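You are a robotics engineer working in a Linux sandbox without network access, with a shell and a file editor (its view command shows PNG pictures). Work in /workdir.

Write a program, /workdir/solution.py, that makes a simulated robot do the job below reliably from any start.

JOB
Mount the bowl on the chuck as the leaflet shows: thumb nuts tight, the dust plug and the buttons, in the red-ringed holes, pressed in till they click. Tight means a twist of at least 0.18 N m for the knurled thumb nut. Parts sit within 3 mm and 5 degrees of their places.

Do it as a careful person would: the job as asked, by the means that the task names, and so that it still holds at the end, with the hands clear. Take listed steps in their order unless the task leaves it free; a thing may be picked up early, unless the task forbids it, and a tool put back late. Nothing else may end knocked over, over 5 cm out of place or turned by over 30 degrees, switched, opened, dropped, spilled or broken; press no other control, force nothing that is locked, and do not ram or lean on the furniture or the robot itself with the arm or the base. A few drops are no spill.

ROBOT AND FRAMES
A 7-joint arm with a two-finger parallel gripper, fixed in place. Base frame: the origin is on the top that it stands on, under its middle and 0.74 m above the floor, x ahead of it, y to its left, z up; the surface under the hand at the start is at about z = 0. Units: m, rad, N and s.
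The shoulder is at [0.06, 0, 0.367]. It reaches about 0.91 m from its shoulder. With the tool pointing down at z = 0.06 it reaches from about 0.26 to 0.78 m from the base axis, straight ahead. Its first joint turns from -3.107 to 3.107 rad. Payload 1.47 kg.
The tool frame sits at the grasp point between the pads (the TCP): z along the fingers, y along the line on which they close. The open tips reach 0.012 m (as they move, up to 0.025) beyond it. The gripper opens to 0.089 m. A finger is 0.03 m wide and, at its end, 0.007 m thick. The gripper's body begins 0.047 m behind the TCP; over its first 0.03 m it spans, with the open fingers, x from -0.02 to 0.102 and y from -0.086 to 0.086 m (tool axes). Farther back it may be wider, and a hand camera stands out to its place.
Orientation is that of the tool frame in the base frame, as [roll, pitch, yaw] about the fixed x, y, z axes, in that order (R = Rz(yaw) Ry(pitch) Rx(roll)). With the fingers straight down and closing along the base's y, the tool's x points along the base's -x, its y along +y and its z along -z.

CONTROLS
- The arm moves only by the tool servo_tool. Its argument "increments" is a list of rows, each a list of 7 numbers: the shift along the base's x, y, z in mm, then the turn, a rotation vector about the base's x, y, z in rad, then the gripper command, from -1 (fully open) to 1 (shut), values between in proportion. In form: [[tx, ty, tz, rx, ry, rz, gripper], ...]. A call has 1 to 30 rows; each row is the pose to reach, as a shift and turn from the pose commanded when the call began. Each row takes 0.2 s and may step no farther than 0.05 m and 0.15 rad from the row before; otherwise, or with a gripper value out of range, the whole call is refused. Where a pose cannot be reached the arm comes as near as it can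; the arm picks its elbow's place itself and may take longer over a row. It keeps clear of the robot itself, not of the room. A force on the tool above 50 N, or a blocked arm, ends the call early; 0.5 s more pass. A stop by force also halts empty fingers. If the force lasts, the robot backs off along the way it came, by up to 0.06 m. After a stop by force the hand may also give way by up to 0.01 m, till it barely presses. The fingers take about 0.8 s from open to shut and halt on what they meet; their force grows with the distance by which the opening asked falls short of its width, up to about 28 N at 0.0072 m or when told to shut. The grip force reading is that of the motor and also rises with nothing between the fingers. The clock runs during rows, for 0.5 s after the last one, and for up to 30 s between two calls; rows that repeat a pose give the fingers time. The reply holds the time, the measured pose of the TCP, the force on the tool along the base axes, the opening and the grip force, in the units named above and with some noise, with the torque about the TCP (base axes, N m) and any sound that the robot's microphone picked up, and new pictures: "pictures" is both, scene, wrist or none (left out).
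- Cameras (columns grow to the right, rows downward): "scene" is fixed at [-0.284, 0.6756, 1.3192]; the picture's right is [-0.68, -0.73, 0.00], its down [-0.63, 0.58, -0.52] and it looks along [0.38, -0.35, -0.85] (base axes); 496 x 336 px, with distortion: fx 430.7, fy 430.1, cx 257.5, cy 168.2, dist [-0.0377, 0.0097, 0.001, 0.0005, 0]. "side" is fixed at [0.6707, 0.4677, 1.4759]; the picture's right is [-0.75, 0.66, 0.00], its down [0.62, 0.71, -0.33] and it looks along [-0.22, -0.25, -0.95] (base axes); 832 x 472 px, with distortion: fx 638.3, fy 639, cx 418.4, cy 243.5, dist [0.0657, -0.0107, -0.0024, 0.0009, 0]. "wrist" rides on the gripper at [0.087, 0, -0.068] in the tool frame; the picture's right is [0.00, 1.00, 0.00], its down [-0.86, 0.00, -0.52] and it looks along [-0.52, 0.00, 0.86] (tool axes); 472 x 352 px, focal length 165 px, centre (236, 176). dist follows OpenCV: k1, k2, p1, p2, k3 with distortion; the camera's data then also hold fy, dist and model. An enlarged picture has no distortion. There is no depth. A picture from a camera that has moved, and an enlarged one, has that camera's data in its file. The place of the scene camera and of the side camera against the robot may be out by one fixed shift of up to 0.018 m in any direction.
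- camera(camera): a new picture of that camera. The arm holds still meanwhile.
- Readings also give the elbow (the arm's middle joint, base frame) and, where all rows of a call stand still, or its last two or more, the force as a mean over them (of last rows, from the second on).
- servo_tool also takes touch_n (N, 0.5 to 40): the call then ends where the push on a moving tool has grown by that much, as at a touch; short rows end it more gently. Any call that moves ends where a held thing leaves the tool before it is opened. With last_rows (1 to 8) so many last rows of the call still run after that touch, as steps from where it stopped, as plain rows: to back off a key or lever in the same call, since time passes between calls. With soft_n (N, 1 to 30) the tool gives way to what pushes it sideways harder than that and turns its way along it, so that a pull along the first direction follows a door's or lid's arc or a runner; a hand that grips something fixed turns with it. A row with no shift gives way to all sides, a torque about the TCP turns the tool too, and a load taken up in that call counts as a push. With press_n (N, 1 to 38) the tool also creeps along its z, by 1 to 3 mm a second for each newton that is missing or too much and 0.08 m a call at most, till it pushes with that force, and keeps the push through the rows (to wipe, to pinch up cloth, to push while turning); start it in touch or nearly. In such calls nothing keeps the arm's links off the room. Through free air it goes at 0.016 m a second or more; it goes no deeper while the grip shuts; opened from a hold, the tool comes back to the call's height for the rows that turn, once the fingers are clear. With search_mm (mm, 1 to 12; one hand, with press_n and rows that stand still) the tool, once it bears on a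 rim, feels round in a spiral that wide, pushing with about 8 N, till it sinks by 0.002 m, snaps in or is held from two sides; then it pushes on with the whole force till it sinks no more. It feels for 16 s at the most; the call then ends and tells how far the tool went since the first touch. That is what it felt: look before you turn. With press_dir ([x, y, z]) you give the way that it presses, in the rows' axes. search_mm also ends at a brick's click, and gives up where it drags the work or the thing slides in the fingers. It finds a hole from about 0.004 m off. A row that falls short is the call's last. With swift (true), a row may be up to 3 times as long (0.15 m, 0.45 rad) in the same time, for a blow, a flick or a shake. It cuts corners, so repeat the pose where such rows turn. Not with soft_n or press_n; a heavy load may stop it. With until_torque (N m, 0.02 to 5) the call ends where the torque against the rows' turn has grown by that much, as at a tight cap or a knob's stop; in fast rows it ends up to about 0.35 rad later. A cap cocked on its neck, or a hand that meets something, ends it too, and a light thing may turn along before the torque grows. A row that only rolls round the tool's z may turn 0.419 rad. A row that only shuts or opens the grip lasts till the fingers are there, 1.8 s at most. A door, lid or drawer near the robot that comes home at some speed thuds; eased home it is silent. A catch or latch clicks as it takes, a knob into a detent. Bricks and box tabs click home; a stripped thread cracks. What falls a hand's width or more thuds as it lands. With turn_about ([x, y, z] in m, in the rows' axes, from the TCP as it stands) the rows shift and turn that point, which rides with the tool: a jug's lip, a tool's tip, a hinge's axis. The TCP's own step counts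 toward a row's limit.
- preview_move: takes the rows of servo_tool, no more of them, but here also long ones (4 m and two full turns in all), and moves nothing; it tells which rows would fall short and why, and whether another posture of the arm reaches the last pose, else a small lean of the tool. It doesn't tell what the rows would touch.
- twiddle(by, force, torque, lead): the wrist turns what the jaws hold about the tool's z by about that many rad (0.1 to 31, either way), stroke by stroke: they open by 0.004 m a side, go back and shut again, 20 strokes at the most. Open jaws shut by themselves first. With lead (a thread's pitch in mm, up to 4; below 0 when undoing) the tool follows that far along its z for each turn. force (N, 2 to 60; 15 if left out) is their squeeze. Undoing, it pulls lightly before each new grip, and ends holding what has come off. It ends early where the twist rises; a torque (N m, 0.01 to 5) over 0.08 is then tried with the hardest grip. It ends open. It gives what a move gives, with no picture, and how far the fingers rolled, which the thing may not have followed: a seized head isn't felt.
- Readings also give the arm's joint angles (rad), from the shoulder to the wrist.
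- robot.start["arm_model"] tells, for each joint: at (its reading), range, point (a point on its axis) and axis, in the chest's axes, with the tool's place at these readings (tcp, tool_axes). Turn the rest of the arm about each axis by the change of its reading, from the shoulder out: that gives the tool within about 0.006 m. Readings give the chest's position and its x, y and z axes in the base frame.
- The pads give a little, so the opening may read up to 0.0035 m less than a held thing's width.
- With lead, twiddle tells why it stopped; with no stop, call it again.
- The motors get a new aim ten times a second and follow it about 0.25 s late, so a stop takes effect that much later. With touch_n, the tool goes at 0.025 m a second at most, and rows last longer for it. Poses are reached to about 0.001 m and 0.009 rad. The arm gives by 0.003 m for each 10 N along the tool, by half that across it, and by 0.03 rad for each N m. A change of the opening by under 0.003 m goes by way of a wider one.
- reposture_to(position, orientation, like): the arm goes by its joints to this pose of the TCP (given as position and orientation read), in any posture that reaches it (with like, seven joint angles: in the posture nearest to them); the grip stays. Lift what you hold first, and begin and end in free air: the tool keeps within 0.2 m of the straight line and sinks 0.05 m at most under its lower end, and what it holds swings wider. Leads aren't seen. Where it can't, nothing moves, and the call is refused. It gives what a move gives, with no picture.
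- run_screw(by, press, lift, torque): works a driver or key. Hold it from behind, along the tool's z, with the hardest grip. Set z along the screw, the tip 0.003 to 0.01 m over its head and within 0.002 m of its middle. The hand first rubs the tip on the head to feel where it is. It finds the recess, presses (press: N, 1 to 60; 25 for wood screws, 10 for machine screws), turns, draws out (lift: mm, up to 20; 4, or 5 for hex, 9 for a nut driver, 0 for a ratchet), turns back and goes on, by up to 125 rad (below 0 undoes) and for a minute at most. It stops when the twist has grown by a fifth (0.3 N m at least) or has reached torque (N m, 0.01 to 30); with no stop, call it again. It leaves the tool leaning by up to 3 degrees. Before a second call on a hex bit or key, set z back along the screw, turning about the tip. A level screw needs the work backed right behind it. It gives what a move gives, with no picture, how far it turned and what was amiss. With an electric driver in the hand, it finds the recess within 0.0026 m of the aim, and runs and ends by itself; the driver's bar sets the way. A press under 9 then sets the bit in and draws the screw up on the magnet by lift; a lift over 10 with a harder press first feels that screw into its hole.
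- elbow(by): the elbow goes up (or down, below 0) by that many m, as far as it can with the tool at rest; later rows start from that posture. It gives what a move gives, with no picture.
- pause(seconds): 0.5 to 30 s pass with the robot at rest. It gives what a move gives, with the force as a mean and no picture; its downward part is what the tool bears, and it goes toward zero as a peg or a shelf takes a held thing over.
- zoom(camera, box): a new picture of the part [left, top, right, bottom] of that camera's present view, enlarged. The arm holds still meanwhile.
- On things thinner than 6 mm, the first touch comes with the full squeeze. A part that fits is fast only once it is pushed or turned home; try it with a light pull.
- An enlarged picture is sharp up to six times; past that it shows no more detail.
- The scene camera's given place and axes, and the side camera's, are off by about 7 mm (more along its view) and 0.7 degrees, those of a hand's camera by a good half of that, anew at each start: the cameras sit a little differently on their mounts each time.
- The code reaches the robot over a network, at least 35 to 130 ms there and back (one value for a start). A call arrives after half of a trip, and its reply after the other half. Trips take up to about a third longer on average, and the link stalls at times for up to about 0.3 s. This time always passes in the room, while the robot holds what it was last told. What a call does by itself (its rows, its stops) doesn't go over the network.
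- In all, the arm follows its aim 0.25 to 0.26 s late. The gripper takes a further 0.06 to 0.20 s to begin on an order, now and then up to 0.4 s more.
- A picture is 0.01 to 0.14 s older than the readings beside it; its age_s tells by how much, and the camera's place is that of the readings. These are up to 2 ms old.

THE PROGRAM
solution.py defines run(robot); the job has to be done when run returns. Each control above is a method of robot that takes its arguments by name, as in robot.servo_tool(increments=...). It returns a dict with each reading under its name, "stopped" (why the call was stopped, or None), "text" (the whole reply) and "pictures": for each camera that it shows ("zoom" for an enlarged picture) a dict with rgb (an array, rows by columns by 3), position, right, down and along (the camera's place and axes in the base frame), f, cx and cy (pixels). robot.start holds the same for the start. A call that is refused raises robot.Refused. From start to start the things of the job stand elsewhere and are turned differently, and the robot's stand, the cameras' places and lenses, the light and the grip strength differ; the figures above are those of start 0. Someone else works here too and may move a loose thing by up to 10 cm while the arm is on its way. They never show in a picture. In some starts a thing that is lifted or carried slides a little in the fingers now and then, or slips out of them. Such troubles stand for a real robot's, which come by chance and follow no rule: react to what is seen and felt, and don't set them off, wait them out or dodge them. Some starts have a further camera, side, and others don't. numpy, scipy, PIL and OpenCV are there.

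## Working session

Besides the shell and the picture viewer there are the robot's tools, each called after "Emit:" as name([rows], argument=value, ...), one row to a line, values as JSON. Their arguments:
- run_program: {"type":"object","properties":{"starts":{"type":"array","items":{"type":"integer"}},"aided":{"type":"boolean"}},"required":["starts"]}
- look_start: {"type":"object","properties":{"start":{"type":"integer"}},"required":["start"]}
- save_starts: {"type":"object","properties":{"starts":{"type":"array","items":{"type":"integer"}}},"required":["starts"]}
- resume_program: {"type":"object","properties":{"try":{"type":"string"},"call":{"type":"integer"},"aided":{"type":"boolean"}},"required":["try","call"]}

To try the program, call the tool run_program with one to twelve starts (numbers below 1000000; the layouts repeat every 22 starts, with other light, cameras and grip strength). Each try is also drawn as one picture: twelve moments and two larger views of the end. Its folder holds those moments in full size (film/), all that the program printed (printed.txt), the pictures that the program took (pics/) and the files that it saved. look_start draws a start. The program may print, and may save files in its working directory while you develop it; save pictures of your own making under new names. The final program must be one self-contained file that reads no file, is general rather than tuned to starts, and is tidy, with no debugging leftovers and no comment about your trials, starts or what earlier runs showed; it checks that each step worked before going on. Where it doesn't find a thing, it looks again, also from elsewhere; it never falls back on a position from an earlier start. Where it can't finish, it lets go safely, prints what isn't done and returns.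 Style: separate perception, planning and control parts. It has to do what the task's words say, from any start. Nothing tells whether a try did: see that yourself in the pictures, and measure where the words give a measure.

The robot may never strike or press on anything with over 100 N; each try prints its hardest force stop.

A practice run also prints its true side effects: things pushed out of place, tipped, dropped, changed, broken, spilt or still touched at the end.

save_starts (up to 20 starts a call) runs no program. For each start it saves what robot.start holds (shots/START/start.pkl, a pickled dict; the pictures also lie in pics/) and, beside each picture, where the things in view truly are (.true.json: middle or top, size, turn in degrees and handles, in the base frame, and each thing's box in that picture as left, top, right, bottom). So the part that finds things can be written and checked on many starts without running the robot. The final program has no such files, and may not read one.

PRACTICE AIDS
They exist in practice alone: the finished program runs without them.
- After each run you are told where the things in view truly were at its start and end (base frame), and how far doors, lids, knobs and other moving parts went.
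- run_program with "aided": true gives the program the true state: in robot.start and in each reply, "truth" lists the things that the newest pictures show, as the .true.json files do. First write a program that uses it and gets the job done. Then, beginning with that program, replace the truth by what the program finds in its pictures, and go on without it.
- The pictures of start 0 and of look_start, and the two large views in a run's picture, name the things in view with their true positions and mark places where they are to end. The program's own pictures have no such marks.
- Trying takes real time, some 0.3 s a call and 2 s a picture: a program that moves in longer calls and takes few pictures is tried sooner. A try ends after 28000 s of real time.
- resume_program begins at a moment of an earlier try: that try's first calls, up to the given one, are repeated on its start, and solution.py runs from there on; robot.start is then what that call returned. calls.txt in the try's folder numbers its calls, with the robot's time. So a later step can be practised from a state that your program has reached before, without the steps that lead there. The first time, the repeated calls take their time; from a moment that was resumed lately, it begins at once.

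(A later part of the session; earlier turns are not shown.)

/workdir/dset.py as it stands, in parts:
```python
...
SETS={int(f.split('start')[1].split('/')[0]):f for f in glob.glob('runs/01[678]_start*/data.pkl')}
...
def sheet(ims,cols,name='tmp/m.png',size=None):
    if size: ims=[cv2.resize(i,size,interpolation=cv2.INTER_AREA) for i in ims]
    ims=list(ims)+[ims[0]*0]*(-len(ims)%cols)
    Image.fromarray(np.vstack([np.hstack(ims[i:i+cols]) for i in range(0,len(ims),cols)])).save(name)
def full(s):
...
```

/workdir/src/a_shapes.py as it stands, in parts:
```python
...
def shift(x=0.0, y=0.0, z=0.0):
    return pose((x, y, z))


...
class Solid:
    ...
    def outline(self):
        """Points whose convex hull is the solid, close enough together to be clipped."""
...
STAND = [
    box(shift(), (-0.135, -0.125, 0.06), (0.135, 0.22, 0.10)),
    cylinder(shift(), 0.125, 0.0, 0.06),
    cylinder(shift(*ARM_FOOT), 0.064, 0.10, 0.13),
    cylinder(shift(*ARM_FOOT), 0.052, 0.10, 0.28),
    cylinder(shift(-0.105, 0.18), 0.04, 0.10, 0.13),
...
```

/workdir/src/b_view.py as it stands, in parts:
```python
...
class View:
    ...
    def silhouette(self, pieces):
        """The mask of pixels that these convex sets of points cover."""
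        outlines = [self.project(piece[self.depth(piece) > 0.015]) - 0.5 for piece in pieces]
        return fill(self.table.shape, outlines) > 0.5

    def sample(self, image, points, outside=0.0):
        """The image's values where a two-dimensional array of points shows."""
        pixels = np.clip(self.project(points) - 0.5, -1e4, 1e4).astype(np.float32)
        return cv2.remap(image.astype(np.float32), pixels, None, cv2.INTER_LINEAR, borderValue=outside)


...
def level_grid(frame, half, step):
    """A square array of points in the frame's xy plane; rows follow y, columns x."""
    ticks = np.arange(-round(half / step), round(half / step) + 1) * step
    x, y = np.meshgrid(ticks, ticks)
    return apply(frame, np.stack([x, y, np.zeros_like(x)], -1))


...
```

```bash
cd /workdir && cat exp3.py dset.py t2.py lay.py
```

```text
import pickle
np.set_printoptions(precision=4,suppress=True,linewidth=170)
def run(robot):
    a=Arm(robot); ch=a.chain; B=hand_balls(0.089); D={'start':{k:v for k,v in robot.start.items() if k!='truth'},'shots':[]}
    truth={}
    def note_truth(r):
        for t in r.get('truth',{}).get('things',[]) if isinstance(r.get('truth'),dict) else r.get('truth',[]): truth[(t['name'],*np.round(t['centre'],2))]=t
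    note_truth(robot.start)
    V=[View(p) for p in robot.start['pictures'].values()]; cast=View(robot.start['pictures']['wrist']).cast
    tm=TableMap(V); sp=Space(ch,[cylinder(shift(),1.5,0,.27)],tm.walls())
    a.move(shift(z=max(0,.35-a.tool[2,3]))@a.tool)
    def goto(G,unusual=False,need=.015):
        Q,o=ch.postures_for(G,unusual)
        if not len(Q): return False
        g=sp.gaps(Q,B); cost=Router.length(Q,a.posture)-30*np.minimum(g,.03)-2*np.minimum(ch.room_to_limits(Q),.3); k=np.argmin(cost)
        if g[k]<need: return False
        r=Router(sp,B,a.posture,Q[k]).find()
        if r is None: print('no route'); return False
        for q in r:
            rep=a.swing(q)
            if np.abs(a.posture-q).max()>.1 or rep['stopped']: print('dq',q,a.posture,rep['stopped'])
        return True
    def shot(tag,box):
        r=robot.zoom(camera='wrist',box=[float(b) for b in box]); note_truth(r); p=r['pictures']['zoom']
        D['shots'].append((tag,p,a.tool.copy(),a.opening,a.posture.copy())); return View(p,cast)
    def shot_at(tag,X,zoom):
        d=apply(np.linalg.inv(a.tool),X)-CAMERA_ON_TOOL; z=d@[-.516,0,.857]
        u=236+164.7*d[1]/z; v=176+164.7*(d@[-.857,0,-.516])/z; w,h=236/zoom,176/zoom
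        u=np.clip(u,w,472-w); v=np.clip(v,h,352-h); return shot(tag,[u-w,v-h,u+w,v+h])
    S=[]
    for az in np.radians(np.arange(-125,150,25)):
        p=ARM_FOOT+polar(.36,az)
        if tm.inside(p)>-.03 and goto([shift(*p,.34)@tool_down(az-np.pi/2,.15)]):
            S+=[shot('survey',b) for b in([0,0,280,209],[192,0,472,209])]
    P=level_grid(shift(.2,0,.016),1.0,.005)
    wood=np.sum([v.sample((v.blue<-.35)&(v.red>.15),P) for v in S],0)/np.maximum(1,np.sum([v.sample(~v.hidden,P) for v in S],0))*(tm.inside(P)>0)
    r=np.hypot(*level_grid(shift(),.16,.005)[...,:2].T); k1=(r>.07)&(r<.12); k2=(r>.13)&(r<.15)
    sc=cv2.filter2D(wood,-1,k1/k1.sum()-k2/k2.sum()); C=P[np.unravel_index(sc.argmax(),sc.shape)]
    print('views',len(S),'chuck',C,sc.max())
    bowl=[t for t in truth.values() if 'cherry' in t['name']]
    lf=cv2.erode((~TableMap(V+S).bare&(tm.inside(P)>0)&(np.hypot(P[...,0]-.06,P[...,1])>.45)).astype(np.uint8),np.ones((3,3)))
    lf=max(blobs(opened(lf,21)),key=np.sum); (cx,cy),(w,h),ang=cv2.minAreaRect(P[lf][:,:2].astype(np.float32))
    print('leaflet',cx,cy,w,h,ang)
    sp.solids=[cylinder(shift(*C[:2]),.125,0,.11),box(shift(cx,cy)@spin(np.radians(ang)),(-w/2-.005,-h/2-.005,0),(w/2+.005,h/2+.005,.27)),cylinder(shift(),1.5,0,.04)]+[cylinder(shift(*t['centre'][:2]),.08,0,.07) for t in bowl]
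    az=bearing(C[:2]-ARM_FOOT)
    def aim(X,heading,tilt,dist,row):
        T=tool_down(heading,tilt); d=np.array([-np.sin(row),0,np.cos(row)]); return shift(*X)@T@shift(*-(CAMERA_ON_TOOL+dist*d))
    for h,t,d in [(-2.2,.0,.3),(-1.1,.35,.27),(0,0,.28),(1.1,-.2,.3),(2.2,.2,.3),(2.8,0,.25)]:
        if goto([aim(C,az+h,t,d,.15)]): shot_at('chuck',C,1.7)
        else: print('no chuck view',h)
    names={}
    for t in sorted(truth.values(),key=lambda t:-t['tilt']):
        if t['name']=='peg board': continue
        n=names.get(t['name'],0)
        if t['tilt']==0 and n>=(2 if t['name'] in('rubber button','knurled thumb nut','bowl jaw') else 1): continue
        if t['tilt']==0: names[t['name']]=n+1
        X=np.array(t['centre']); big=t['size'][0]>.1; az=bearing(X[:2]-ARM_FOOT)
        for row,dist in((0.05,.2 if not big else .24),(.52,.18 if not big else .24)):
            for tilt in(0,.3,.6):
                if goto([aim(X,az+h,tilt,dist,row) for h in np.arange(-2.5,2.6,.5)]): shot_at(('part',t),X,2.2 if big else 4); break
    D['truth']=list(truth.values()); print(len(D['shots']),'shots',len(truth),'things')
    pickle.dump(D,open('data.pkl','wb'))
import pickle,time,glob,sys
from PIL import Image
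exec(''.join(open(f).read() for f in sorted(glob.glob('src/[abc]_*.py'))))
np.set_printoptions(precision=4,suppress=True,linewidth=170)
SETS={int(f.split('start')[1].split('/')[0]):f for f in glob.glob('runs/01[678]_start*/data.pkl')}
def load(s):
    D=pickle.load(open(SETS[s],'rb')); D['cast']=View(D['start']['pictures']['wrist']).cast; return D
def sheet(ims,cols,name='tmp/m.png',size=None):
    if size: ims=[cv2.resize(i,size,interpolation=cv2.INTER_AREA) for i in ims]
    ims=list(ims)+[ims[0]*0]*(-len(ims)%cols)
    Image.fromarray(np.vstack([np.hstack(ims[i:i+cols]) for i in range(0,len(ims),cols)])).save(name)
def full(s):
    D=load(s); S=[View(p,D['cast']) for tag,p,*_ in D['shots'] if tag=='survey']; D['fixed']=[View(p) for k,p in D['start']['pictures'].items() if k!='wrist']
    tm=TableMap(S+D['fixed']); V=[View(p,D['cast']) for tag,p,*_ in D['shots'] if tag=='chuck']
    f=f'tmp/cal{s}.pkl'
    try: C,seat=pickle.load(open(f,'rb'))
    except: C,seat=calibrate(V+S,find_chuck(S,tm)); pickle.dump((C,seat),open(f,'wb'))
    P=[(tag[1],View(p,D['cast']),T,w) for tag,p,T,w,q in D['shots'] if tag[0]=='part']
    for v in S+V+[p[1] for p in P]: v.frame=v.given@seat
    for v,(tag,p,T,w,q) in zip(S+V+[p[1] for p in P],D['shots']): v.hidden=v.silhouette([x.outline() for x in STAND]+[apply(T,x) for x in hand_pieces(w)])
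    D.update(S=S,V=V,P=P,C=C,seat=seat,tm=TableMap(S+D['fixed'])); return D
from dset import *
import lay
NM={'bowl jaw':'jaw','knurled thumb nut':'thumb nut','red dust plug':'dust plug','rubber button':'button','upturned cherry bowl':'bowl','peg board':'peg board'}
ims=[]
for s in sorted(SETS):
    t0=time.time(); D=full(s); S=D['S']; tm=D['tm']
    t1=time.time(); L=find_leaflet(S,tm); t2=time.time(); fixed=chuck_solids(D['C'])+leaflet_solids(L); found=[]
    for v in S+D['V']:
        for t in detect(v,tm,v.hidden|v.silhouette([x.outline() for x in fixed])):
            m=[u for u in found if u.kind is t.kind and np.linalg.norm(u.spot[:2,3]-t.spot[:2,3])<max(.02,t.kind.radius*.7)]
            if m:
                m[0].failures+=1
                if t.blur<m[0].blur: m[0].spot,m[0].blur=t.spot,t.blur
            else: t.failures=1; t.view=v; found.append(t)
    T=lay.things(s); errs=[]; miss=[]
    for t in T:
        d=[np.linalg.norm(u.spot[:2,3]-t['centre'][:2]) for u in found if u.kind.name==NM[t['name']]]+[9]
        if min(d)>.02: miss.append((t['name'],t['centre']))
        else: errs.append(min(d))
    print(s,'leaf',L[:2,3],round(bearing(L[:,0]),3),[sum(u.kind is k for u in found) for k in KINDS],'err max %.1f'%(max(errs)*1e3),'MISS',miss,'t %.1f %.1f %.1f'%(t1-t0,t2-t1,time.time()-t2))
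    for u in found:
        if u.kind is BUTTON and u.failures==1:
            c=u.view.project(u.middle); im=cv2.resize(cv2.getRectSubPix(u.view.rgb,(60,60),tuple(map(float,c))),(180,180),interpolation=0); cv2.putText(im,'%d %.2f %.2f'%(s,*u.spot[:2,3]),(2,12),0,.45,(255,255,0)); ims.append(im)
sheet(ims,9)
import json,glob,pickle,numpy as np
def things(s):
    T=[]
    for f in glob.glob(f'shots/{s}/pics/*.true.json'):
        for t in json.load(open(f))['things']:
            if not any(u['name']==t['name'] and u['centre']==t['centre'] for u in T): T.append(t)
    return T
if __name__=='__main__':
  for s in range(20):
    T=things(s); st=pickle.load(open(f'shots/{s}/start.pkl','rb'))
    print(s,list(st['pictures']),st['position'],st['chest position'],np.round(st['arm_model']['point'][0],3), {k:v['rgb'].shape[:2] for k,v in st['pictures'].items()}, 'fw',st['pictures']['wrist']['f'])
    names=sorted(set(t['name'] for t in T))
    for n in names:
        L=[t for t in T if t['name']==n]
        print('    ',n,len(L),set(tuple(t['size']) for t in L),set(t['tilt'] for t in L),set(t['foot_top_z'][0] for t in L),' '.join('(%.2f,%.2f r%.2f)'%(t['centre'][0],t['centre'][1],np.hypot(t['centre'][0]-.06,t['centre'][1])) for t in L))
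```

```bash
cd /workdir && python lay.py | cut -c1-330 | head -150; cat explib.py | head -60
```

```text
0 ['scene', 'wrist', 'side'] [0.4473, 0.1192, 0.3131] [0.0, 0.0001, 0.3668] [0.06 0.   0.  ] {'scene': (336, 496), 'wrist': (352, 472), 'side': (472, 832)} fw 164.7
     bowl jaw 4 {(0.143, 0.106, 0.01)} {0} {0.0} (0.20,0.25 r0.29) (0.18,0.52 r0.53) (0.43,0.31 r0.49) (0.38,0.50 r0.59)
     knurled thumb nut 4 {(0.026, 0.026, 0.018)} {0} {0.0} (0.48,0.13 r0.44) (0.53,0.07 r0.48) (0.49,-0.06 r0.44) (0.56,0.01 r0.50)
     red dust plug 1 {(0.025, 0.025, 0.04)} {0} {0.0} (-0.01,-0.23 r0.24)
     rubber button 6 {(0.019, 0.019, 0.029)} {0} {0.0} (0.34,-0.07 r0.29) (0.51,0.01 r0.45) (0.20,-0.43 r0.46) (0.14,-0.05 r0.10) (0.41,-0.12 r0.37) (0.16,-0.22 r0.24)
     upturned cherry bowl 1 {(0.156, 0.156, 0.07)} {0} {0.0} (0.50,-0.31 r0.54)
1 ['scene', 'wrist', 'side'] [0.5019, 0.0157, 0.3492] [0.0002, -0.0, 0.3671] [0.06 0.   0.  ] {'scene': (336, 496), 'wrist': (352, 472), 'side': (472, 832)} fw 164.7
     bowl jaw 4 {(0.143, 0.106, 0.01)} {0} {0.0} (0.22,0.17 r0.23) (0.33,0.39 r0.48) (0.44,0.16 r0.41) (0.49,0.36 r0.56)
     knurled thumb nut 4 {(0.026, 0.026, 0.018)} {0} {0.0} (0.62,-0.31 r0.64) (0.46,-0.01 r0.40) (0.35,-0.57 r0.64) (0.58,-0.21 r0.56)
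     red dust plug 1 {(0.025, 0.025, 0.04)} {0} {0.0} (0.40,-0.20 r0.39)
     rubber button 6 {(0.019, 0.019, 0.029)} {0} {0.0} (0.46,-0.15 r0.43) (0.09,-0.51 r0.51) (0.07,-0.32 r0.32) (0.30,-0.33 r0.41) (0.51,-0.21 r0.49) (0.55,-0.28 r0.57)
     upturned cherry bowl 1 {(0.156, 0.156, 0.07)} {0} {0.0} (0.43,-0.34 r0.51)
2 ['scene', 'wrist', 'side'] [0.2889, -0.2827, 0.3861] [-0.0001, -0.0001, 0.3673] [0.06 0.   0.  ] {'scene': (336, 496), 'wrist': (352, 472), 'side': (472, 832)} fw 164.7
     bowl jaw 4 {(0.143, 0.106, 0.01)} {0} {0.0} (0.23,0.09 r0.19) (0.21,0.27 r0.31) (0.39,0.08 r0.34) (0.40,0.31 r0.46)
     knurled thumb nut 4 {(0.026, 0.026, 0.018)} {0} {0.0} (0.42,-0.09 r0.37) (0.46,-0.37 r0.55) (0.52,-0.36 r0.58) (0.58,-0.42 r0.67)
     red dust plug 1 {(0.025, 0.025, 0.04)} {0} {0.0} (0.39,-0.27 r0.42)
     rubber button 6 {(0.019, 0.019, 0.029)} {0, 180} {0.0} (0.26,-0.47 r0.51) (0.19,-0.33 r0.35) (0.38,-0.34 r0.46) (0.21,-0.66 r0.68) (0.37,-0.40 r0.51) (0.03,-0.46 r0.46)
     upturned cherry bowl 1 {(0.156, 0.156, 0.07)} {0} {0.0} (0.39,-0.52 r0.61)
3 ['scene', 'wrist', 'side'] [0.4127, -0.2095, 0.378] [0.0001, 0.0, 0.3672] [0.06 0.   0.  ] {'scene': (336, 496), 'wrist': (352, 472), 'side': (472, 832)} fw 164.7
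     bowl jaw 4 {(0.143, 0.106, 0.01)} {0} {0.0} (0.12,0.27 r0.27) (0.16,0.49 r0.50) (0.40,0.34 r0.48) (0.46,0.57 r0.69)
     knurled thumb nut 4 {(0.026, 0.026, 0.018)} {0} {0.0} (0.35,-0.27 r0.40) (0.54,-0.01 r0.48) (0.41,-0.27 r0.44) (0.61,-0.16 r0.58)
     peg board 1 {(0.256, 0.096, 0.018)} {0} {0.0} (0.23,-0.23 r0.29)
     red dust plug 1 {(0.025, 0.025, 0.04)} {0} {0.0} (0.40,-0.13 r0.36)
     rubber button 5 {(0.019, 0.019, 0.029)} {0} {0.0} (0.33,-0.36 r0.45) (0.29,-0.42 r0.48) (0.49,-0.14 r0.46) (0.49,0.06 r0.43) (0.37,-0.36 r0.48)
     upturned cherry bowl 1 {(0.156, 0.156, 0.07)} {0} {0.0} (0.54,-0.32 r0.57)
4 ['scene', 'wrist', 'side'] [0.4584, -0.0633, 0.3168] [0.0001, 0.0001, 0.3669] [0.06 0.   0.  ] {'scene': (336, 496), 'wrist': (352, 472), 'side': (472, 832)} fw 164.7
     bowl jaw 4 {(0.143, 0.106, 0.01)} {0} {0.0} (0.19,0.22 r0.26) (0.08,0.43 r0.43) (0.41,0.26 r0.43) (0.36,0.44 r0.53)
     knurled thumb nut 4 {(0.026, 0.026, 0.018)} {0} {0.0} (0.64,-0.23 r0.62) (0.49,-0.03 r0.43) (0.49,0.04 r0.43) (0.53,0.14 r0.49)
     red dust plug 1 {(0.025, 0.025, 0.04)} {0} {0.0} (0.20,-0.41 r0.44)
     rubber button 6 {(0.019, 0.019, 0.029)} {0, 87} {0.0, -0.005} (0.35,-0.13 r0.32) (0.05,-0.25 r0.25) (0.15,-0.09 r0.12) (0.36,-0.08 r0.31) (0.27,-0.40 r0.45) (0.44,-0.02 r0.38)
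     upturned cherry bowl 1 {(0.156, 0.156, 0.07)} {0} {0.0} (0.42,-0.27 r0.45)
5 ['scene', 'wrist', 'side'] [0.4593, 0.0583, 0.2872] [0.0, -0.0, 0.367] [0.06 0.   0.  ] {'scene': (336, 496), 'wrist': (352, 472), 'side': (472, 832)} fw 164.7
     bowl jaw 4 {(0.143, 0.106, 0.01)} {0} {0.0} (0.24,0.14 r0.23) (0.10,0.38 r0.38) (0.45,0.14 r0.42) (0.38,0.38 r0.50)
     knurled thumb nut 4 {(0.026, 0.026, 0.018)} {0} {0.0} (0.51,-0.14 r0.47) (0.37,-0.49 r0.58) (0.45,-0.14 r0.42) (0.55,-0.19 r0.53)
     red dust plug 1 {(0.025, 0.025, 0.04)} {0} {0.0} (0.11,-0.40 r0.41)
     rubber button 6 {(0.019, 0.019, 0.029)} {0, 87} {0.0, -0.005, -0.003} (0.49,-0.21 r0.47) (0.23,-0.53 r0.56) (0.50,-0.08 r0.45) (0.44,-0.19 r0.42) (0.31,-0.31 r0.40) (0.28,-0.16 r0.27)
     upturned cherry bowl 1 {(0.156, 0.156, 0.07)} {0} {0.0} (0.42,-0.37 r0.52)
6 ['scene', 'wrist', 'side'] [0.4617, 0.0313, 0.2994] [-0.0, -0.0, 0.3671] [0.06 0.   0.  ] {'scene': (336, 496), 'wrist': (352, 472), 'side': (472, 832)} fw 164.7
     bowl jaw 4 {(0.143, 0.106, 0.01)} {0} {0.0} (0.16,0.30 r0.32) (0.18,0.54 r0.55) (0.39,0.38 r0.50) (0.38,0.57 r0.66)
     knurled thumb nut 4 {(0.026, 0.026, 0.018)} {0} {0.0} (0.15,0.03 r0.10) (0.46,0.23 r0.46) (0.42,0.05 r0.36) (0.64,0.02 r0.58)
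     red dust plug 1 {(0.025, 0.025, 0.04)} {0} {0.0} (0.51,0.26 r0.52)
     rubber button 6 {(0.019, 0.019, 0.029)} {0, 180} {0.0} (0.07,-0.26 r0.26) (0.53,-0.00 r0.47) (0.35,-0.03 r0.29) (0.31,-0.30 r0.39) (0.36,-0.31 r0.43) (0.53,-0.18 r0.51)
     upturned cherry bowl 1 {(0.156, 0.156, 0.07)} {0} {0.0} (0.41,-0.17 r0.39)
7 ['scene', 'wrist', 'side'] [0.4629, -0.012, 0.3189] [-0.0001, -0.0001, 0.367] [0.06 0.   0.  ] {'scene': (336, 496), 'wrist': (352, 472), 'side': (472, 832)} fw 164.7
     bowl jaw 4 {(0.143, 0.106, 0.01)} {0} {0.0} (0.18,0.31 r0.33) (0.16,0.50 r0.51) (0.36,0.36 r0.47) (0.46,0.55 r0.68)
     knurled thumb nut 4 {(0.026, 0.026, 0.018)} {0} {0.0} (0.45,0.17 r0.43) (0.47,-0.07 r0.41) (0.39,0.23 r0.40) (0.55,0.01 r0.49)
     red dust plug 1 {(0.025, 0.025, 0.04)} {90} {-0.002} (0.22,-0.06 r0.17)
     rubber button 6 {(0.019, 0.019, 0.029)} {0} {0.0} (0.07,-0.31 r0.31) (0.40,-0.28 r0.44) (0.43,-0.18 r0.42) (0.21,-0.01 r0.15) (0.14,-0.23 r0.25) (0.36,-0.11 r0.32)
     upturned cherry bowl 1 {(0.156, 0.156, 0.07)} {0} {0.0} (0.56,-0.33 r0.60)
8 ['scene', 'wrist', 'side'] [0.4536, -0.2052, 0.3197] [0.0, 0.0001, 0.367] [0.06 0.   0.  ] {'scene': (336, 496), 'wrist': (352, 472), 'side': (472, 832)} fw 164.7
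     bowl jaw 4 {(0.143, 0.106, 0.01)} {0} {0.0} (0.28,0.15 r0.27) (0.21,0.42 r0.45) (0.47,0.14 r0.43) (0.42,0.34 r0.50)
     knurled thumb nut 4 {(0.026, 0.026, 0.018)} {0} {0.0} (0.48,-0.14 r0.44) (0.33,-0.47 r0.54) (0.64,-0.28 r0.64) (0.55,-0.09 r0.50)
     red dust plug 1 {(0.025, 0.025, 0.04)} {0} {0.0} (0.23,-0.55 r0.57)
     rubber button 6 {(0.019, 0.019, 0.029)} {0, 180} {0.0} (0.25,-0.23 r0.30) (0.35,-0.22 r0.36) (0.59,-0.23 r0.58) (0.10,-0.19 r0.20) (0.59,-0.33 r0.63) (0.06,-0.45 r0.45)
     upturned cherry bowl 1 {(0.156, 0.156, 0.07)} {0} {0.0} (0.47,-0.49 r0.64)
9 ['scene', 'wrist', 'side'] [0.4573, -0.0729, 0.3736] [-0.0001, -0.0, 0.3671] [0.06 0.   0.  ] {'scene': (336, 496), 'wrist': (352, 472), 'side': (472, 832)} fw 164.7
     bowl jaw 4 {(0.143, 0.106, 0.01)} {0} {0.0} (0.25,0.17 r0.25) (0.18,0.32 r0.34) (0.44,0.12 r0.40) (0.44,0.30 r0.49)
     knurled thumb nut 4 {(0.026, 0.026, 0.018)} {0} {0.0} (0.14,-0.41 r0.41) (0.52,-0.08 r0.47) (0.50,-0.39 r0.58) (0.59,-0.22 r0.58)
     red dust plug 1 {(0.025, 0.025, 0.04)} {0} {0.0} (0.51,-0.18 r0.49)
     rubber button 6 {(0.019, 0.019, 0.029)} {0, 87} {0.0, -0.005} (0.02,-0.48 r0.48) (0.20,-0.58 r0.60) (0.13,-0.55 r0.56) (0.13,-0.23 r0.24) (0.56,-0.29 r0.58) (0.32,-0.22 r0.34)
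     upturned cherry bowl 1 {(0.156, 0.156, 0.07)} {0} {0.0} (0.52,-0.52 r0.70)
10 ['scene', 'wrist', 'side'] [0.4041, 0.23, 0.384] [0.0002, -0.0, 0.3669] [0.06 0.   0.  ] {'scene': (336, 496), 'wrist': (352, 472), 'side': (472, 832)} fw 164.7
     bowl jaw 4 {(0.143, 0.106, 0.01)} {0} {0.0} (0.01,0.29 r0.29) (-0.24,0.18 r0.35) (0.00,0.48 r0.48) (-0.24,0.44 r0.53)
     knurled thumb nut 4 {(0.026, 0.026, 0.018)} {0} {0.0} (0.38,0.41 r0.52) (0.28,0.53 r0.58) (0.35,0.61 r0.68) (0.32,0.47 r0.53)
     red dust plug 1 {(0.025, 0.025, 0.04)} {0} {0.0} (0.43,0.06 r0.37)
     rubber button 6 {(0.019, 0.019, 0.029)} {0, 180} {0.0} (0.49,0.09 r0.44) (0.35,0.45 r0.54) (0.60,0.15 r0.56) (0.39,0.31 r0.45) (0.50,0.35 r0.56) (0.33,0.53 r0.59)
     upturned cherry bowl 1 {(0.156, 0.156, 0.07)} {0} {0.0} (0.53,0.51 r0.69)
11 ['scene', 'wrist', 'side'] [0.4021, 0.086, 0.3712] [-0.0002, 0.0001, 0.367] [0.06 0.   0.  ] {'scene': (336, 496), 'wrist': (352, 472), 'side': (472, 832)} fw 164.7
     bowl jaw 4 {(0.143, 0.106, 0.01)} {0} {0.0} (0.01,0.32 r0.32) (-0.13,0.41 r0.45) (0.16,0.41 r0.43) (0.01,0.57 r0.58)
     knurled thumb nut 4 {(0.026, 0.026, 0.018)} {0} {0.0} (0.41,0.18 r0.40) (0.48,0.29 r0.51) (0.51,-0.00 r0.45) (0.62,-0.08 r0.56)
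     red dust plug 1 {(0.025, 0.025, 0.04)} {0} {0.0} (0.39,0.26 r0.42)
     rubber button 6 {(0.019, 0.019, 0.029)} {0} {0.0} (0.58,-0.24 r0.57) (0.49,0.18 r0.47) (0.38,-0.20 r0.38) (0.55,-0.17 r0.52) (0.15,-0.05 r0.10) (0.52,-0.27 r0.53)
     upturned cherry bowl 1 {(0.156, 0.156, 0.07)} {0} {0.0} (0.65,0.12 r0.60)
12 ['scene', 'wrist', 'side'] [0.4697, 0.254, 0.3904] [0.0002, -0.0001, 0.367] [0.06 0.   0.  ] {'scene': (336, 496), 'wrist': (352, 472), 'side': (472, 832)} fw 164.7
     bowl jaw 3 {(0.143, 0.106, 0.01)} {0} {0.0} (0.08,0.28 r0.28) (0.20,0.46 r0.48) (0.08,0.61 r0.61)
     knurled thumb nut 4 {(0.026, 0.026, 0.018)} {0} {0.0} (0.21,0.08 r0.17) (0.48,0.16 r0.45) (0.37,0.08 r0.32) (0.52,0.07 r0.47)
     red dust plug 1 {(0.025, 0.025, 0.04)} {0} {0.0} (0.36,-0.19 r0.36)
     rubber button 7 {(0.019, 0.019, 0.029)} {0, 87} {0.0, -0.005} (0.16,0.02 r0.10) (0.59,-0.21 r0.57) (0.42,0.03 r0.36) (0.31,0.05 r0.26) (0.47,0.32 r0.52) (0.51,-0.23 r0.50) (0.39,0.26 r0.42)
     upturned cherry bowl 1 {(0.156, 0.156, 0.07)} {0} {0.0} (0.66,-0.03 r0.60)
13 ['scene', 'wrist', 'side'] [0.4483, 0.1145, 0.2938] [0.0001, 0.0002, 0.367] [0.06 0.   0.  ] {'scene': (336, 496), 'wrist': (352, 472), 'side': (472, 832)} fw 164.7
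     bowl jaw 4 {(0.143, 0.106, 0.01)} {0} {0.0} (0.19,0.21 r0.25) (0.21,0.52 r0.54) (0.39,0.31 r0.45) (0.42,0.53 r0.64)
     knurled thumb nut 4 {(0.026, 0.026, 0.018)} {0} {0.0} (0.42,-0.07 r0.37) (0.47,0.00 r0.41) (0.53,0.05 r0.47) (0.46,0.12 r0.42)
     red dust plug 1 {(0.025, 0.025, 0.04)} {0} {0.0} (0.44,-0.12 r0.40)
     rubber button 6 {(0.019, 0.019, 0.029)} {0, 180} {0.0} (0.27,-0.12 r0.24) (0.22,-0.39 r0.42) (0.38,-0.17 r0.36) (0.16,-0.38 r0.39) (0.46,-0.19 r0.44) (0.26,-0.23 r0.31)
     upturned cherry bowl 1 {(0.156, 0.156, 0.07)} {0} {0.0} (0.51,-0.34 r0.56)
14 ['scene', 'wrist', 'side'] [0.1732, 0.4561, 0.3621] [-0.0001, -0.0001, 0.3668] [0.06 0.   0.  ] {'scene': (336, 496), 'wrist': (352, 472), 'side': (472, 832)} fw 164.7
     bowl jaw 4 {(0.143, 0.106, 0.01)} {0} {0.0} (0.22,0.12 r0.20) (0.07,0.27 r0.27) (0.19,0.46 r0.48) (-0.03,0.47 r0.48)
     knurled thumb nut 4 {(0.026, 0.026, 0.018)} {0} {0.0} (0.65,0.37 r0.70) (0.37,0.62 r0.69) (0.48,0.56 r0.71) (0.41,0.45 r0.57)
     red dust plug 1 {(0.025, 0.025, 0.04)} {0} {0.0} (0.45,0.63 r0.74)
     rubber button 6 {(0.019, 0.019, 0.029)} {0} {0.0} (0.62,0.03 r0.56) (0.84,0.20 r0.81) (0.53,0.39 r0.61) (0.58,0.04 r0.52) (0.61,-0.02 r0.55) (0.55,0.11 r0.50)
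     upturned cherry bowl 1 {(0.156, 0.156, 0.07)} {0} {0.0} (0.70,0.55 r0.84)
15 ['scene', 'wrist', 'side'] [0.455, 0.0847, 0.2988] [-0.0001, -0.0, 0.3669] [0.06 0.   0.  ] {'scene': (336, 496), 'wrist': (352, 472), 'side': (472, 832)} fw 164.7
     bowl jaw 4 {(0.143, 0.106, 0.01)} {0} {0.0} (0.29,0.18 r0.29) (0.25,0.46 r0.50) (0.47,0.16 r0.44) (0.45,0.43 r0.58)
     knurled thumb nut 4 {(0.026, 0.026, 0.018)} {0} {0.0} (0.53,-0.15 r0.49) (0.36,-0.40 r0.50) (0.42,-0.38 r0.52) (0.56,-0.10 r0.51)
     red dust plug 1 {(0.025, 0.025, 0.04)} {0} {0.0} (0.36,-0.52 r0.60)
     rubber button 6 {(0.019, 0.019, 0.029)} {0} {0.0} (0.27,-0.52 r0.56) (0.45,-0.17 r0.43) (0.36,-0.16 r0.34) (0.41,-0.32 r0.47) (0.46,0.01 r0.40) (0.48,-0.06 r0.42)
     upturned cherry bowl 1 {(0.156, 0.156, 0.07)} {0} {0.0} (0.57,-0.40 r0.65)
16 ['scene', 'wrist', 'side'] [0.4588, -0.0618, 0.332] [0.0, -0.0001, 0.3669] [0.06 0.   0.  ] {'scene': (336, 496), 'wrist': (352, 472), 'side': (472, 832)} fw 164.7
     bowl jaw 4 {(0.143, 0.106, 0.01)} {0} {0.0} (0.24,0.18 r0.26) (0.14,0.37 r0.38) (0.41,0.17 r0.39) (0.39,0.38 r0.50)
     knurled thumb nut 4 {(0.026, 0.026, 0.018)} {0} {0.0} (0.07,-0.26 r0.26) (0.51,-0.13 r0.47) (0.57,-0.30 r0.60) (0.42,0.03 r0.36)
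     red dust plug 1 {(0.025, 0.025, 0.04)} {0} {0.0} (0.50,-0.07 r0.44)
     rubber button 6 {(0.019, 0.019, 0.029)} {0} {0.0} (0.26,-0.19 r0.28) (0.28,-0.49 r0.54) (0.00,-0.36 r0.37) (0.22,-0.54 r0.56) (0.08,-0.45 r0.45) (0.13,-0.14 r0.16)
     upturned cherry bowl 1 {(0.156, 0.156, 0.07)} {0} {0.0} (0.38,-0.33 r0.46)
17 ['scene', 'wrist', 'side'] [0.4392, 0.0952, 0.3326] [-0.0001, 0.0, 0.367] [0.06 0.   0.  ] {'scene': (336, 496), 'wrist': (352, 472), 'side': (472, 832)} fw 164.7
     bowl jaw 4 {(0.143, 0.106, 0.01)} {0} {0.0} (0.24,0.14 r0.23) (0.20,0.41 r0.43) (0.43,0.17 r0.41) (0.45,0.42 r0.57)
     knurled thumb nut 4 {(0.026, 0.026, 0.018)} {0} {0.0} (0.51,-0.05 r0.46) (0.44,-0.15 r0.41) (0.50,0.02 r0.44) (0.34,-0.41 r0.50)
     red dust plug 1 {(0.025, 0.025, 0.04)} {0} {0.0} (0.07,-0.25 r0.25)
     rubber button 6 {(0.019, 0.019, 0.029)} {0} {0.0} (0.25,-0.14 r0.24) (0.17,-0.32 r0.34) (0.10,-0.39 r0.39) (0.47,-0.11 r0.43) (0.56,-0.25 r0.56) (0.41,-0.23 r0.42)
     upturned cherry bowl 1 {(0.156, 0.156, 0.07)} {0} {0.0} (0.50,-0.36 r0.57)
18 ['scene', 'wrist', 'side'] [0.1487, -0.3508, 0.3112] [0.0002, -0.0003, 0.367] [0.06 0.   0.  ] {'scene': (336, 496), 'wrist': (352, 472), 'side': (472, 832)} fw 164.7
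     bowl jaw 4 {(0.143, 0.106, 0.01)} {0} {0.0} (0.21,0.12 r0.19) (0.11,0.35 r0.35) (0.39,0.14 r0.36) (0.32,0.39 r0.47)
     knurled thumb nut 4 {(0.026, 0.026, 0.018)} {0} {0.0} (0.46,-0.12 r0.41) (0.56,-0.27 r0.57) (0.49,-0.24 r0.50) (0.32,-0.23 r0.35)
     red dust plug 1 {(0.025, 0.025, 0.04)} {0} {0.0} (0.41,-0.31 r0.47)
     rubber button 6 {(0.019, 0.019, 0.029)} {0} {0.0} (0.07,-0.48 r0.48) (0.06,-0.24 r0.24) (0.46,-0.33 r0.52) (0.37,-0.36 r0.47) (0.26,-0.60 r0.64) (0.28,-0.36 r0.42)
     upturned cherry bowl 1 {(0.156, 0.156, 0.07)} {0} {0.0} (0.47,-0.51 r0.65)
19 ['scene', 'wrist', 'side'] [0.4526, -0.256, 0.3946] [-0.0, 0.0001, 0.3671] [0.06 0.   0.  ] {'scene': (336, 496), 'wrist': (352, 472), 'side': (472, 832)} fw 164.7
     bowl jaw 4 {(0.143, 0.106, 0.01)} {0} {0.0} (0.19,0.26 r0.29) (0.14,0.50 r0.51) (0.45,0.31 r0.49) (0.37,0.53 r0.61)
     knurled thumb nut 4 {(0.026, 0.026, 0.018)} {0} {0.0} (0.36,-0.12 r0.32) (0.53,0.09 r0.47) (0.54,0.04 r0.48) (0.33,-0.23 r0.35)
     red dust plug 1 {(0.025, 0.025, 0.04)} {0} {0.0} (0.50,-0.09 r0.45)
     rubber button 6 {(0.019, 0.019, 0.029)} {0} {0.0} (0.45,-0.10 r0.40) (0.35,-0.32 r0.43) (0.35,-0.27 r0.40) (0.08,-0.28 r0.28) (0.43,-0.03 r0.37) (0.37,-0.17 r0.35)
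     upturned cherry bowl 1 {(0.156, 0.156, 0.07)} {0} {0.0} (0.53,-0.24 r0.53)
import numpy as np, pickle, cv2
from PIL import Image
from scipy.spatial.transform import Rotation as Rot
np.set_printoptions(precision=4,suppress=True,linewidth=150)
def Rdown(yaw, pitch=0.0):
    return Rot.from_euler('z',yaw).as_matrix()@Rot.from_euler('y',pitch).as_matrix()@np.diag([-1.,1,-1])
def gcmd(w): return float(np.clip(1-2*w/0.0889,-1,1))
class A:
    def __init__(s,robot,g=-1):
        s.r=robot; s.g=g; s.m=robot.start.get('arm_model',MODEL); s.note(robot.start)
    def note(s,r):
        s.last=r; s.p=np.array(r['position']); s.R=Rot.from_euler('xyz',r['orientation']).as_matrix(); s.q=np.array(r['joint angles']); return r
    def show(s,tag=''):
        r=s.last; print(tag,{k:v for k,v in r.items() if k not in('text','pictures','truth','elbow','chest position','chest axes','joint angles','clock') and not k.startswith('joints')})
    def fk(s,q):
        m=s.m; R=np.eye(3); t=np.zeros(3); P=[];Ax=[]; ch=np.array([0,0,0.367])
        for a,p,d in zip(m['axis'],m['point'],np.array(q)-m['at']):
            a=np.array(a)/np.linalg.norm(a); p=np.array(p); P.append(R@p+t+ch); Ax.append(R@a)
            Q=Rot.from_rotvec(a*d).as_matrix(); t=R@(p-Q@p)+t; R=R@Q
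        return np.array(P),np.array(Ax),R@m['tcp']+t+ch,R@np.array(m['tool_axes']).T
    def ik(s,p,R):
        w=p-0.25*R[:,2]; az=np.arctan2(w[1],w[0]-.06); psi=np.arctan2(-R[0,1],R[1,1])
        q=np.array([az,0.2,0,1.9,0,1.0,(az-psi+2*np.pi)%(2*np.pi)-np.pi])
        for _ in range(60):
            P,Ax,t,Q=s.fk(q); e=np.r_[p-t,0.3*Rot.from_matrix(R@Q.T).as_rotvec()]
            J=np.r_[np.cross(Ax,t-P).T,0.3*Ax.T]; J[:,2]=0
            q+=np.clip(J.T@np.linalg.solve(J@J.T+1e-4*np.eye(6),e),-.3,.3)
        return q
    def rep(s,p,R):
        p=np.array(p,float); q=s.ik(p,R)
        return s.note(s.r.reposture_to(position=p.tolist(),orientation=Rot.from_matrix(R).as_euler('xyz').tolist(),like=q.tolist()))
    def rows(s,poses,g=None,**kw):
        if g is not None: s.g=g
        rows=[[*map(float,(p-s.p)*1000),*map(float,Rot.from_matrix(R@s.R.T).as_rotvec()),s.g] for p,R in poses]
        r=s.note(s.r.servo_tool(increments=rows,**kw))
        if r['stopped']: print('stopped',r['stopped'])
        return r
    def go(s,p,R=None,g=None,step=0.04,**kw):
        p=np.array(p,float); R=s.R if R is None else R
        d=p-s.p; w=Rot.from_matrix(R@s.R.T).as_rotvec()
        n=int(max(1,np.ceil(np.linalg.norm(d)/step),np.ceil(np.linalg.norm(w)/0.13)))
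        if n>29:
            s.go(s.p+d/2,Rot.from_rotvec(w/2).as_matrix()@s.R,g,step,**kw); return s.go(p,R,g,step,**kw)
        return s.rows([(s.p+d*k/n,Rot.from_rotvec(w*k/n).as_matrix()@s.R) for k in range(1,n+1)],g,**kw)
    def fine(s,p,R,n=3,verbose=False):
        for _ in range(n):
            s.go(p,R); e=(np.array(p)-s.p)*1000; w=Rot.from_matrix(R@s.R.T).as_rotvec()
            if verbose: print('   err',e,w)
            if np.abs(e).max()<0.2 and np.abs(w).max()<0.0025: break
    def travel(s,p,psi,tilt=0,g=None):
        p=np.array(p,float)
        def par(p,psi,t):
            az=np.arctan2(p[1],p[0]-.06); return np.array([az,np.hypot(p[0]-.06,p[1]),p[2],(psi-az)%(2*np.pi),t])
        psi0=np.arctan2(-s.R[0,1],s.R[1,1]); t0=np.arctan2(s.R[2,0],-s.R[2,2])
        a=par(s.p,psi0,t0); b=par(p,psi,tilt); d=b-a
        n=int(np.ceil(max(1,np.hypot(np.hypot(d[0]*max(a[1],b[1]),d[1]),d[2])/0.04,np.hypot(d[0]+d[3],d[4])/0.13)))
        P=[]
        for k in range(1,n+1):
            x=a+d*k/n; P.append((np.array([.06+x[1]*np.cos(x[0]),x[1]*np.sin(x[0]),x[2]]),Rdown(x[0]+x[3],x[4])))
        for i in range(0,n,22): r=s.rows(P[i:i+22],g)
```

View /workdir/start0/pics/000_side.png

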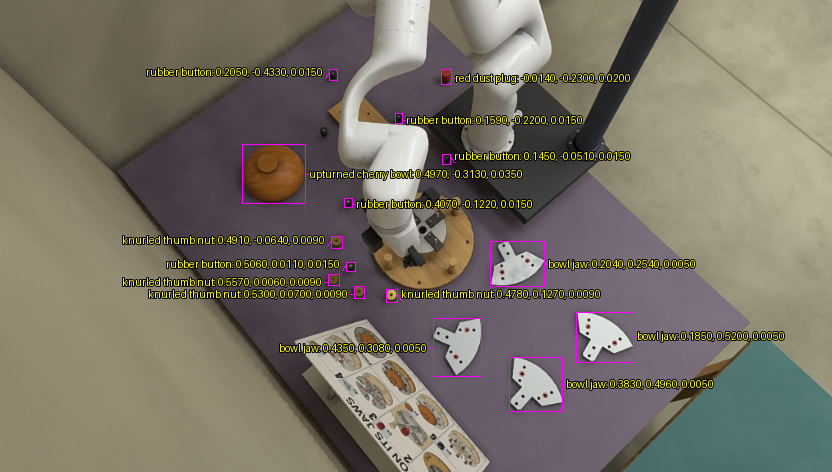

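```bash
cd /workdir && cat > t3.py <<'EOF'
from dset import *
ims=[]
for s in (0,6,12):
    D=full(s)
    for v in D['S']:
        m=v.silhouette([x.outline() for x in STAND[:2]])
        if m.mean()>.12 and len(ims)<4*(1+(0,6,12).index(s)):
            im=v.rgb.copy()
            for x in STAND[:2]:
                c,_=cv2.findContours(v.silhouette([x.outline()]).astype(np.uint8),0,1); cv2.drawContours(im,c,-1,(255,255,0),1)
            ims.append(im)
print(len(ims),ims[0].shape)
sheet(ims[:12],3)
EOF
python t3.py
```

```text
12 (352, 472, 3)
```

View /workdir/tmp/m.png

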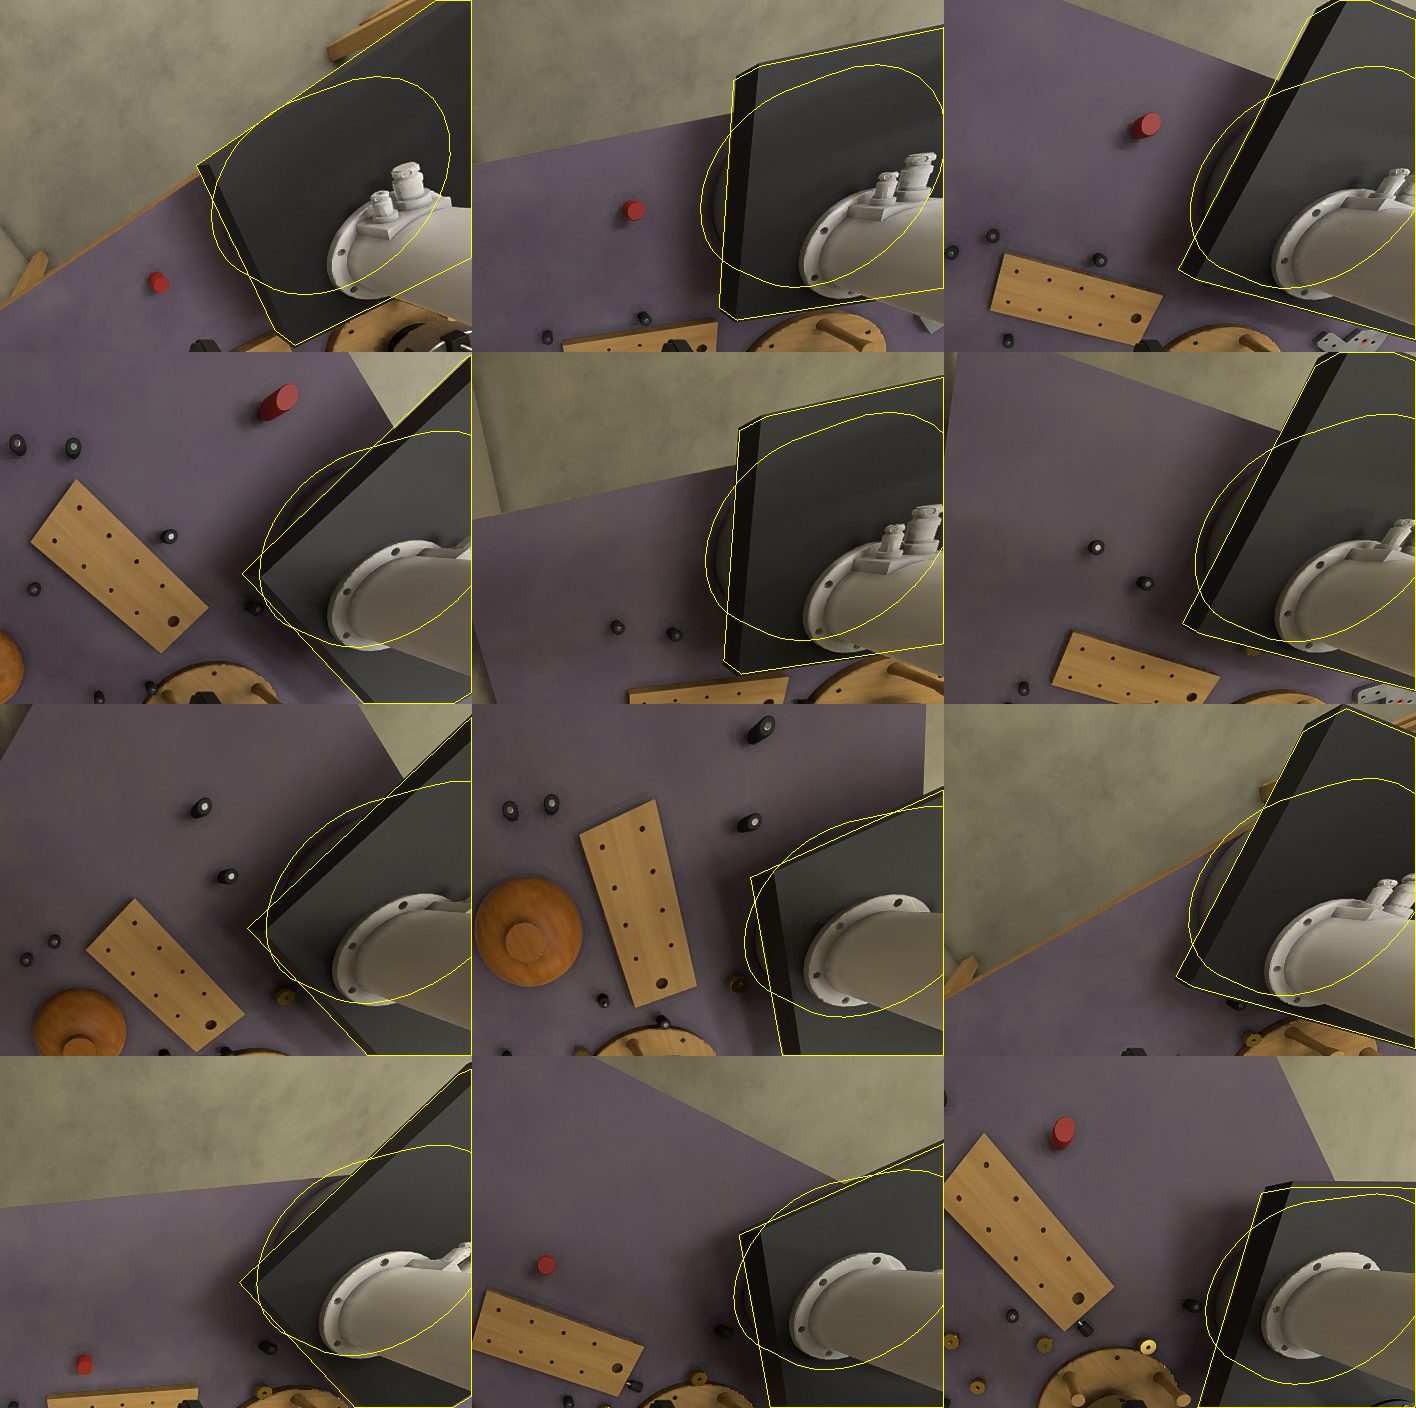

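```bash
cd /workdir && cat > t3.py <<'EOF'
from dset import *
ims=[]
for s in sorted(SETS):
    D=full(s)
    P=level_grid(shift(0,0.03,0.10),.22,.0012)
    acc=[]
    for v in D['S']:
        ok=v.sample(np.ones(v.table.shape),P)>.99
        im=np.stack([v.sample(v.rgb[...,c],P) for c in range(3)],-1); im[~ok]=np.nan; acc.append(im)
    im=np.nan_to_num(np.nanmedian(acc,0)); im=np.clip(im*1.8,0,255).astype(np.uint8).copy()
    f=lambda x,y:(int(round((x+.22)/.0012)),int(round((y-.03+.22)/.0012)))
    for x in(-.135,.135):
        for y in (-.125,.22): cv2.circle(im,f(x,y),2,(255,255,0),-1)
    cv2.putText(im,str(s),(2,14),0,.5,(255,255,0))
    ims.append(im)
sheet(ims,4)
EOF
python t3.py 2>/dev/null
```

```text
(no output)
```

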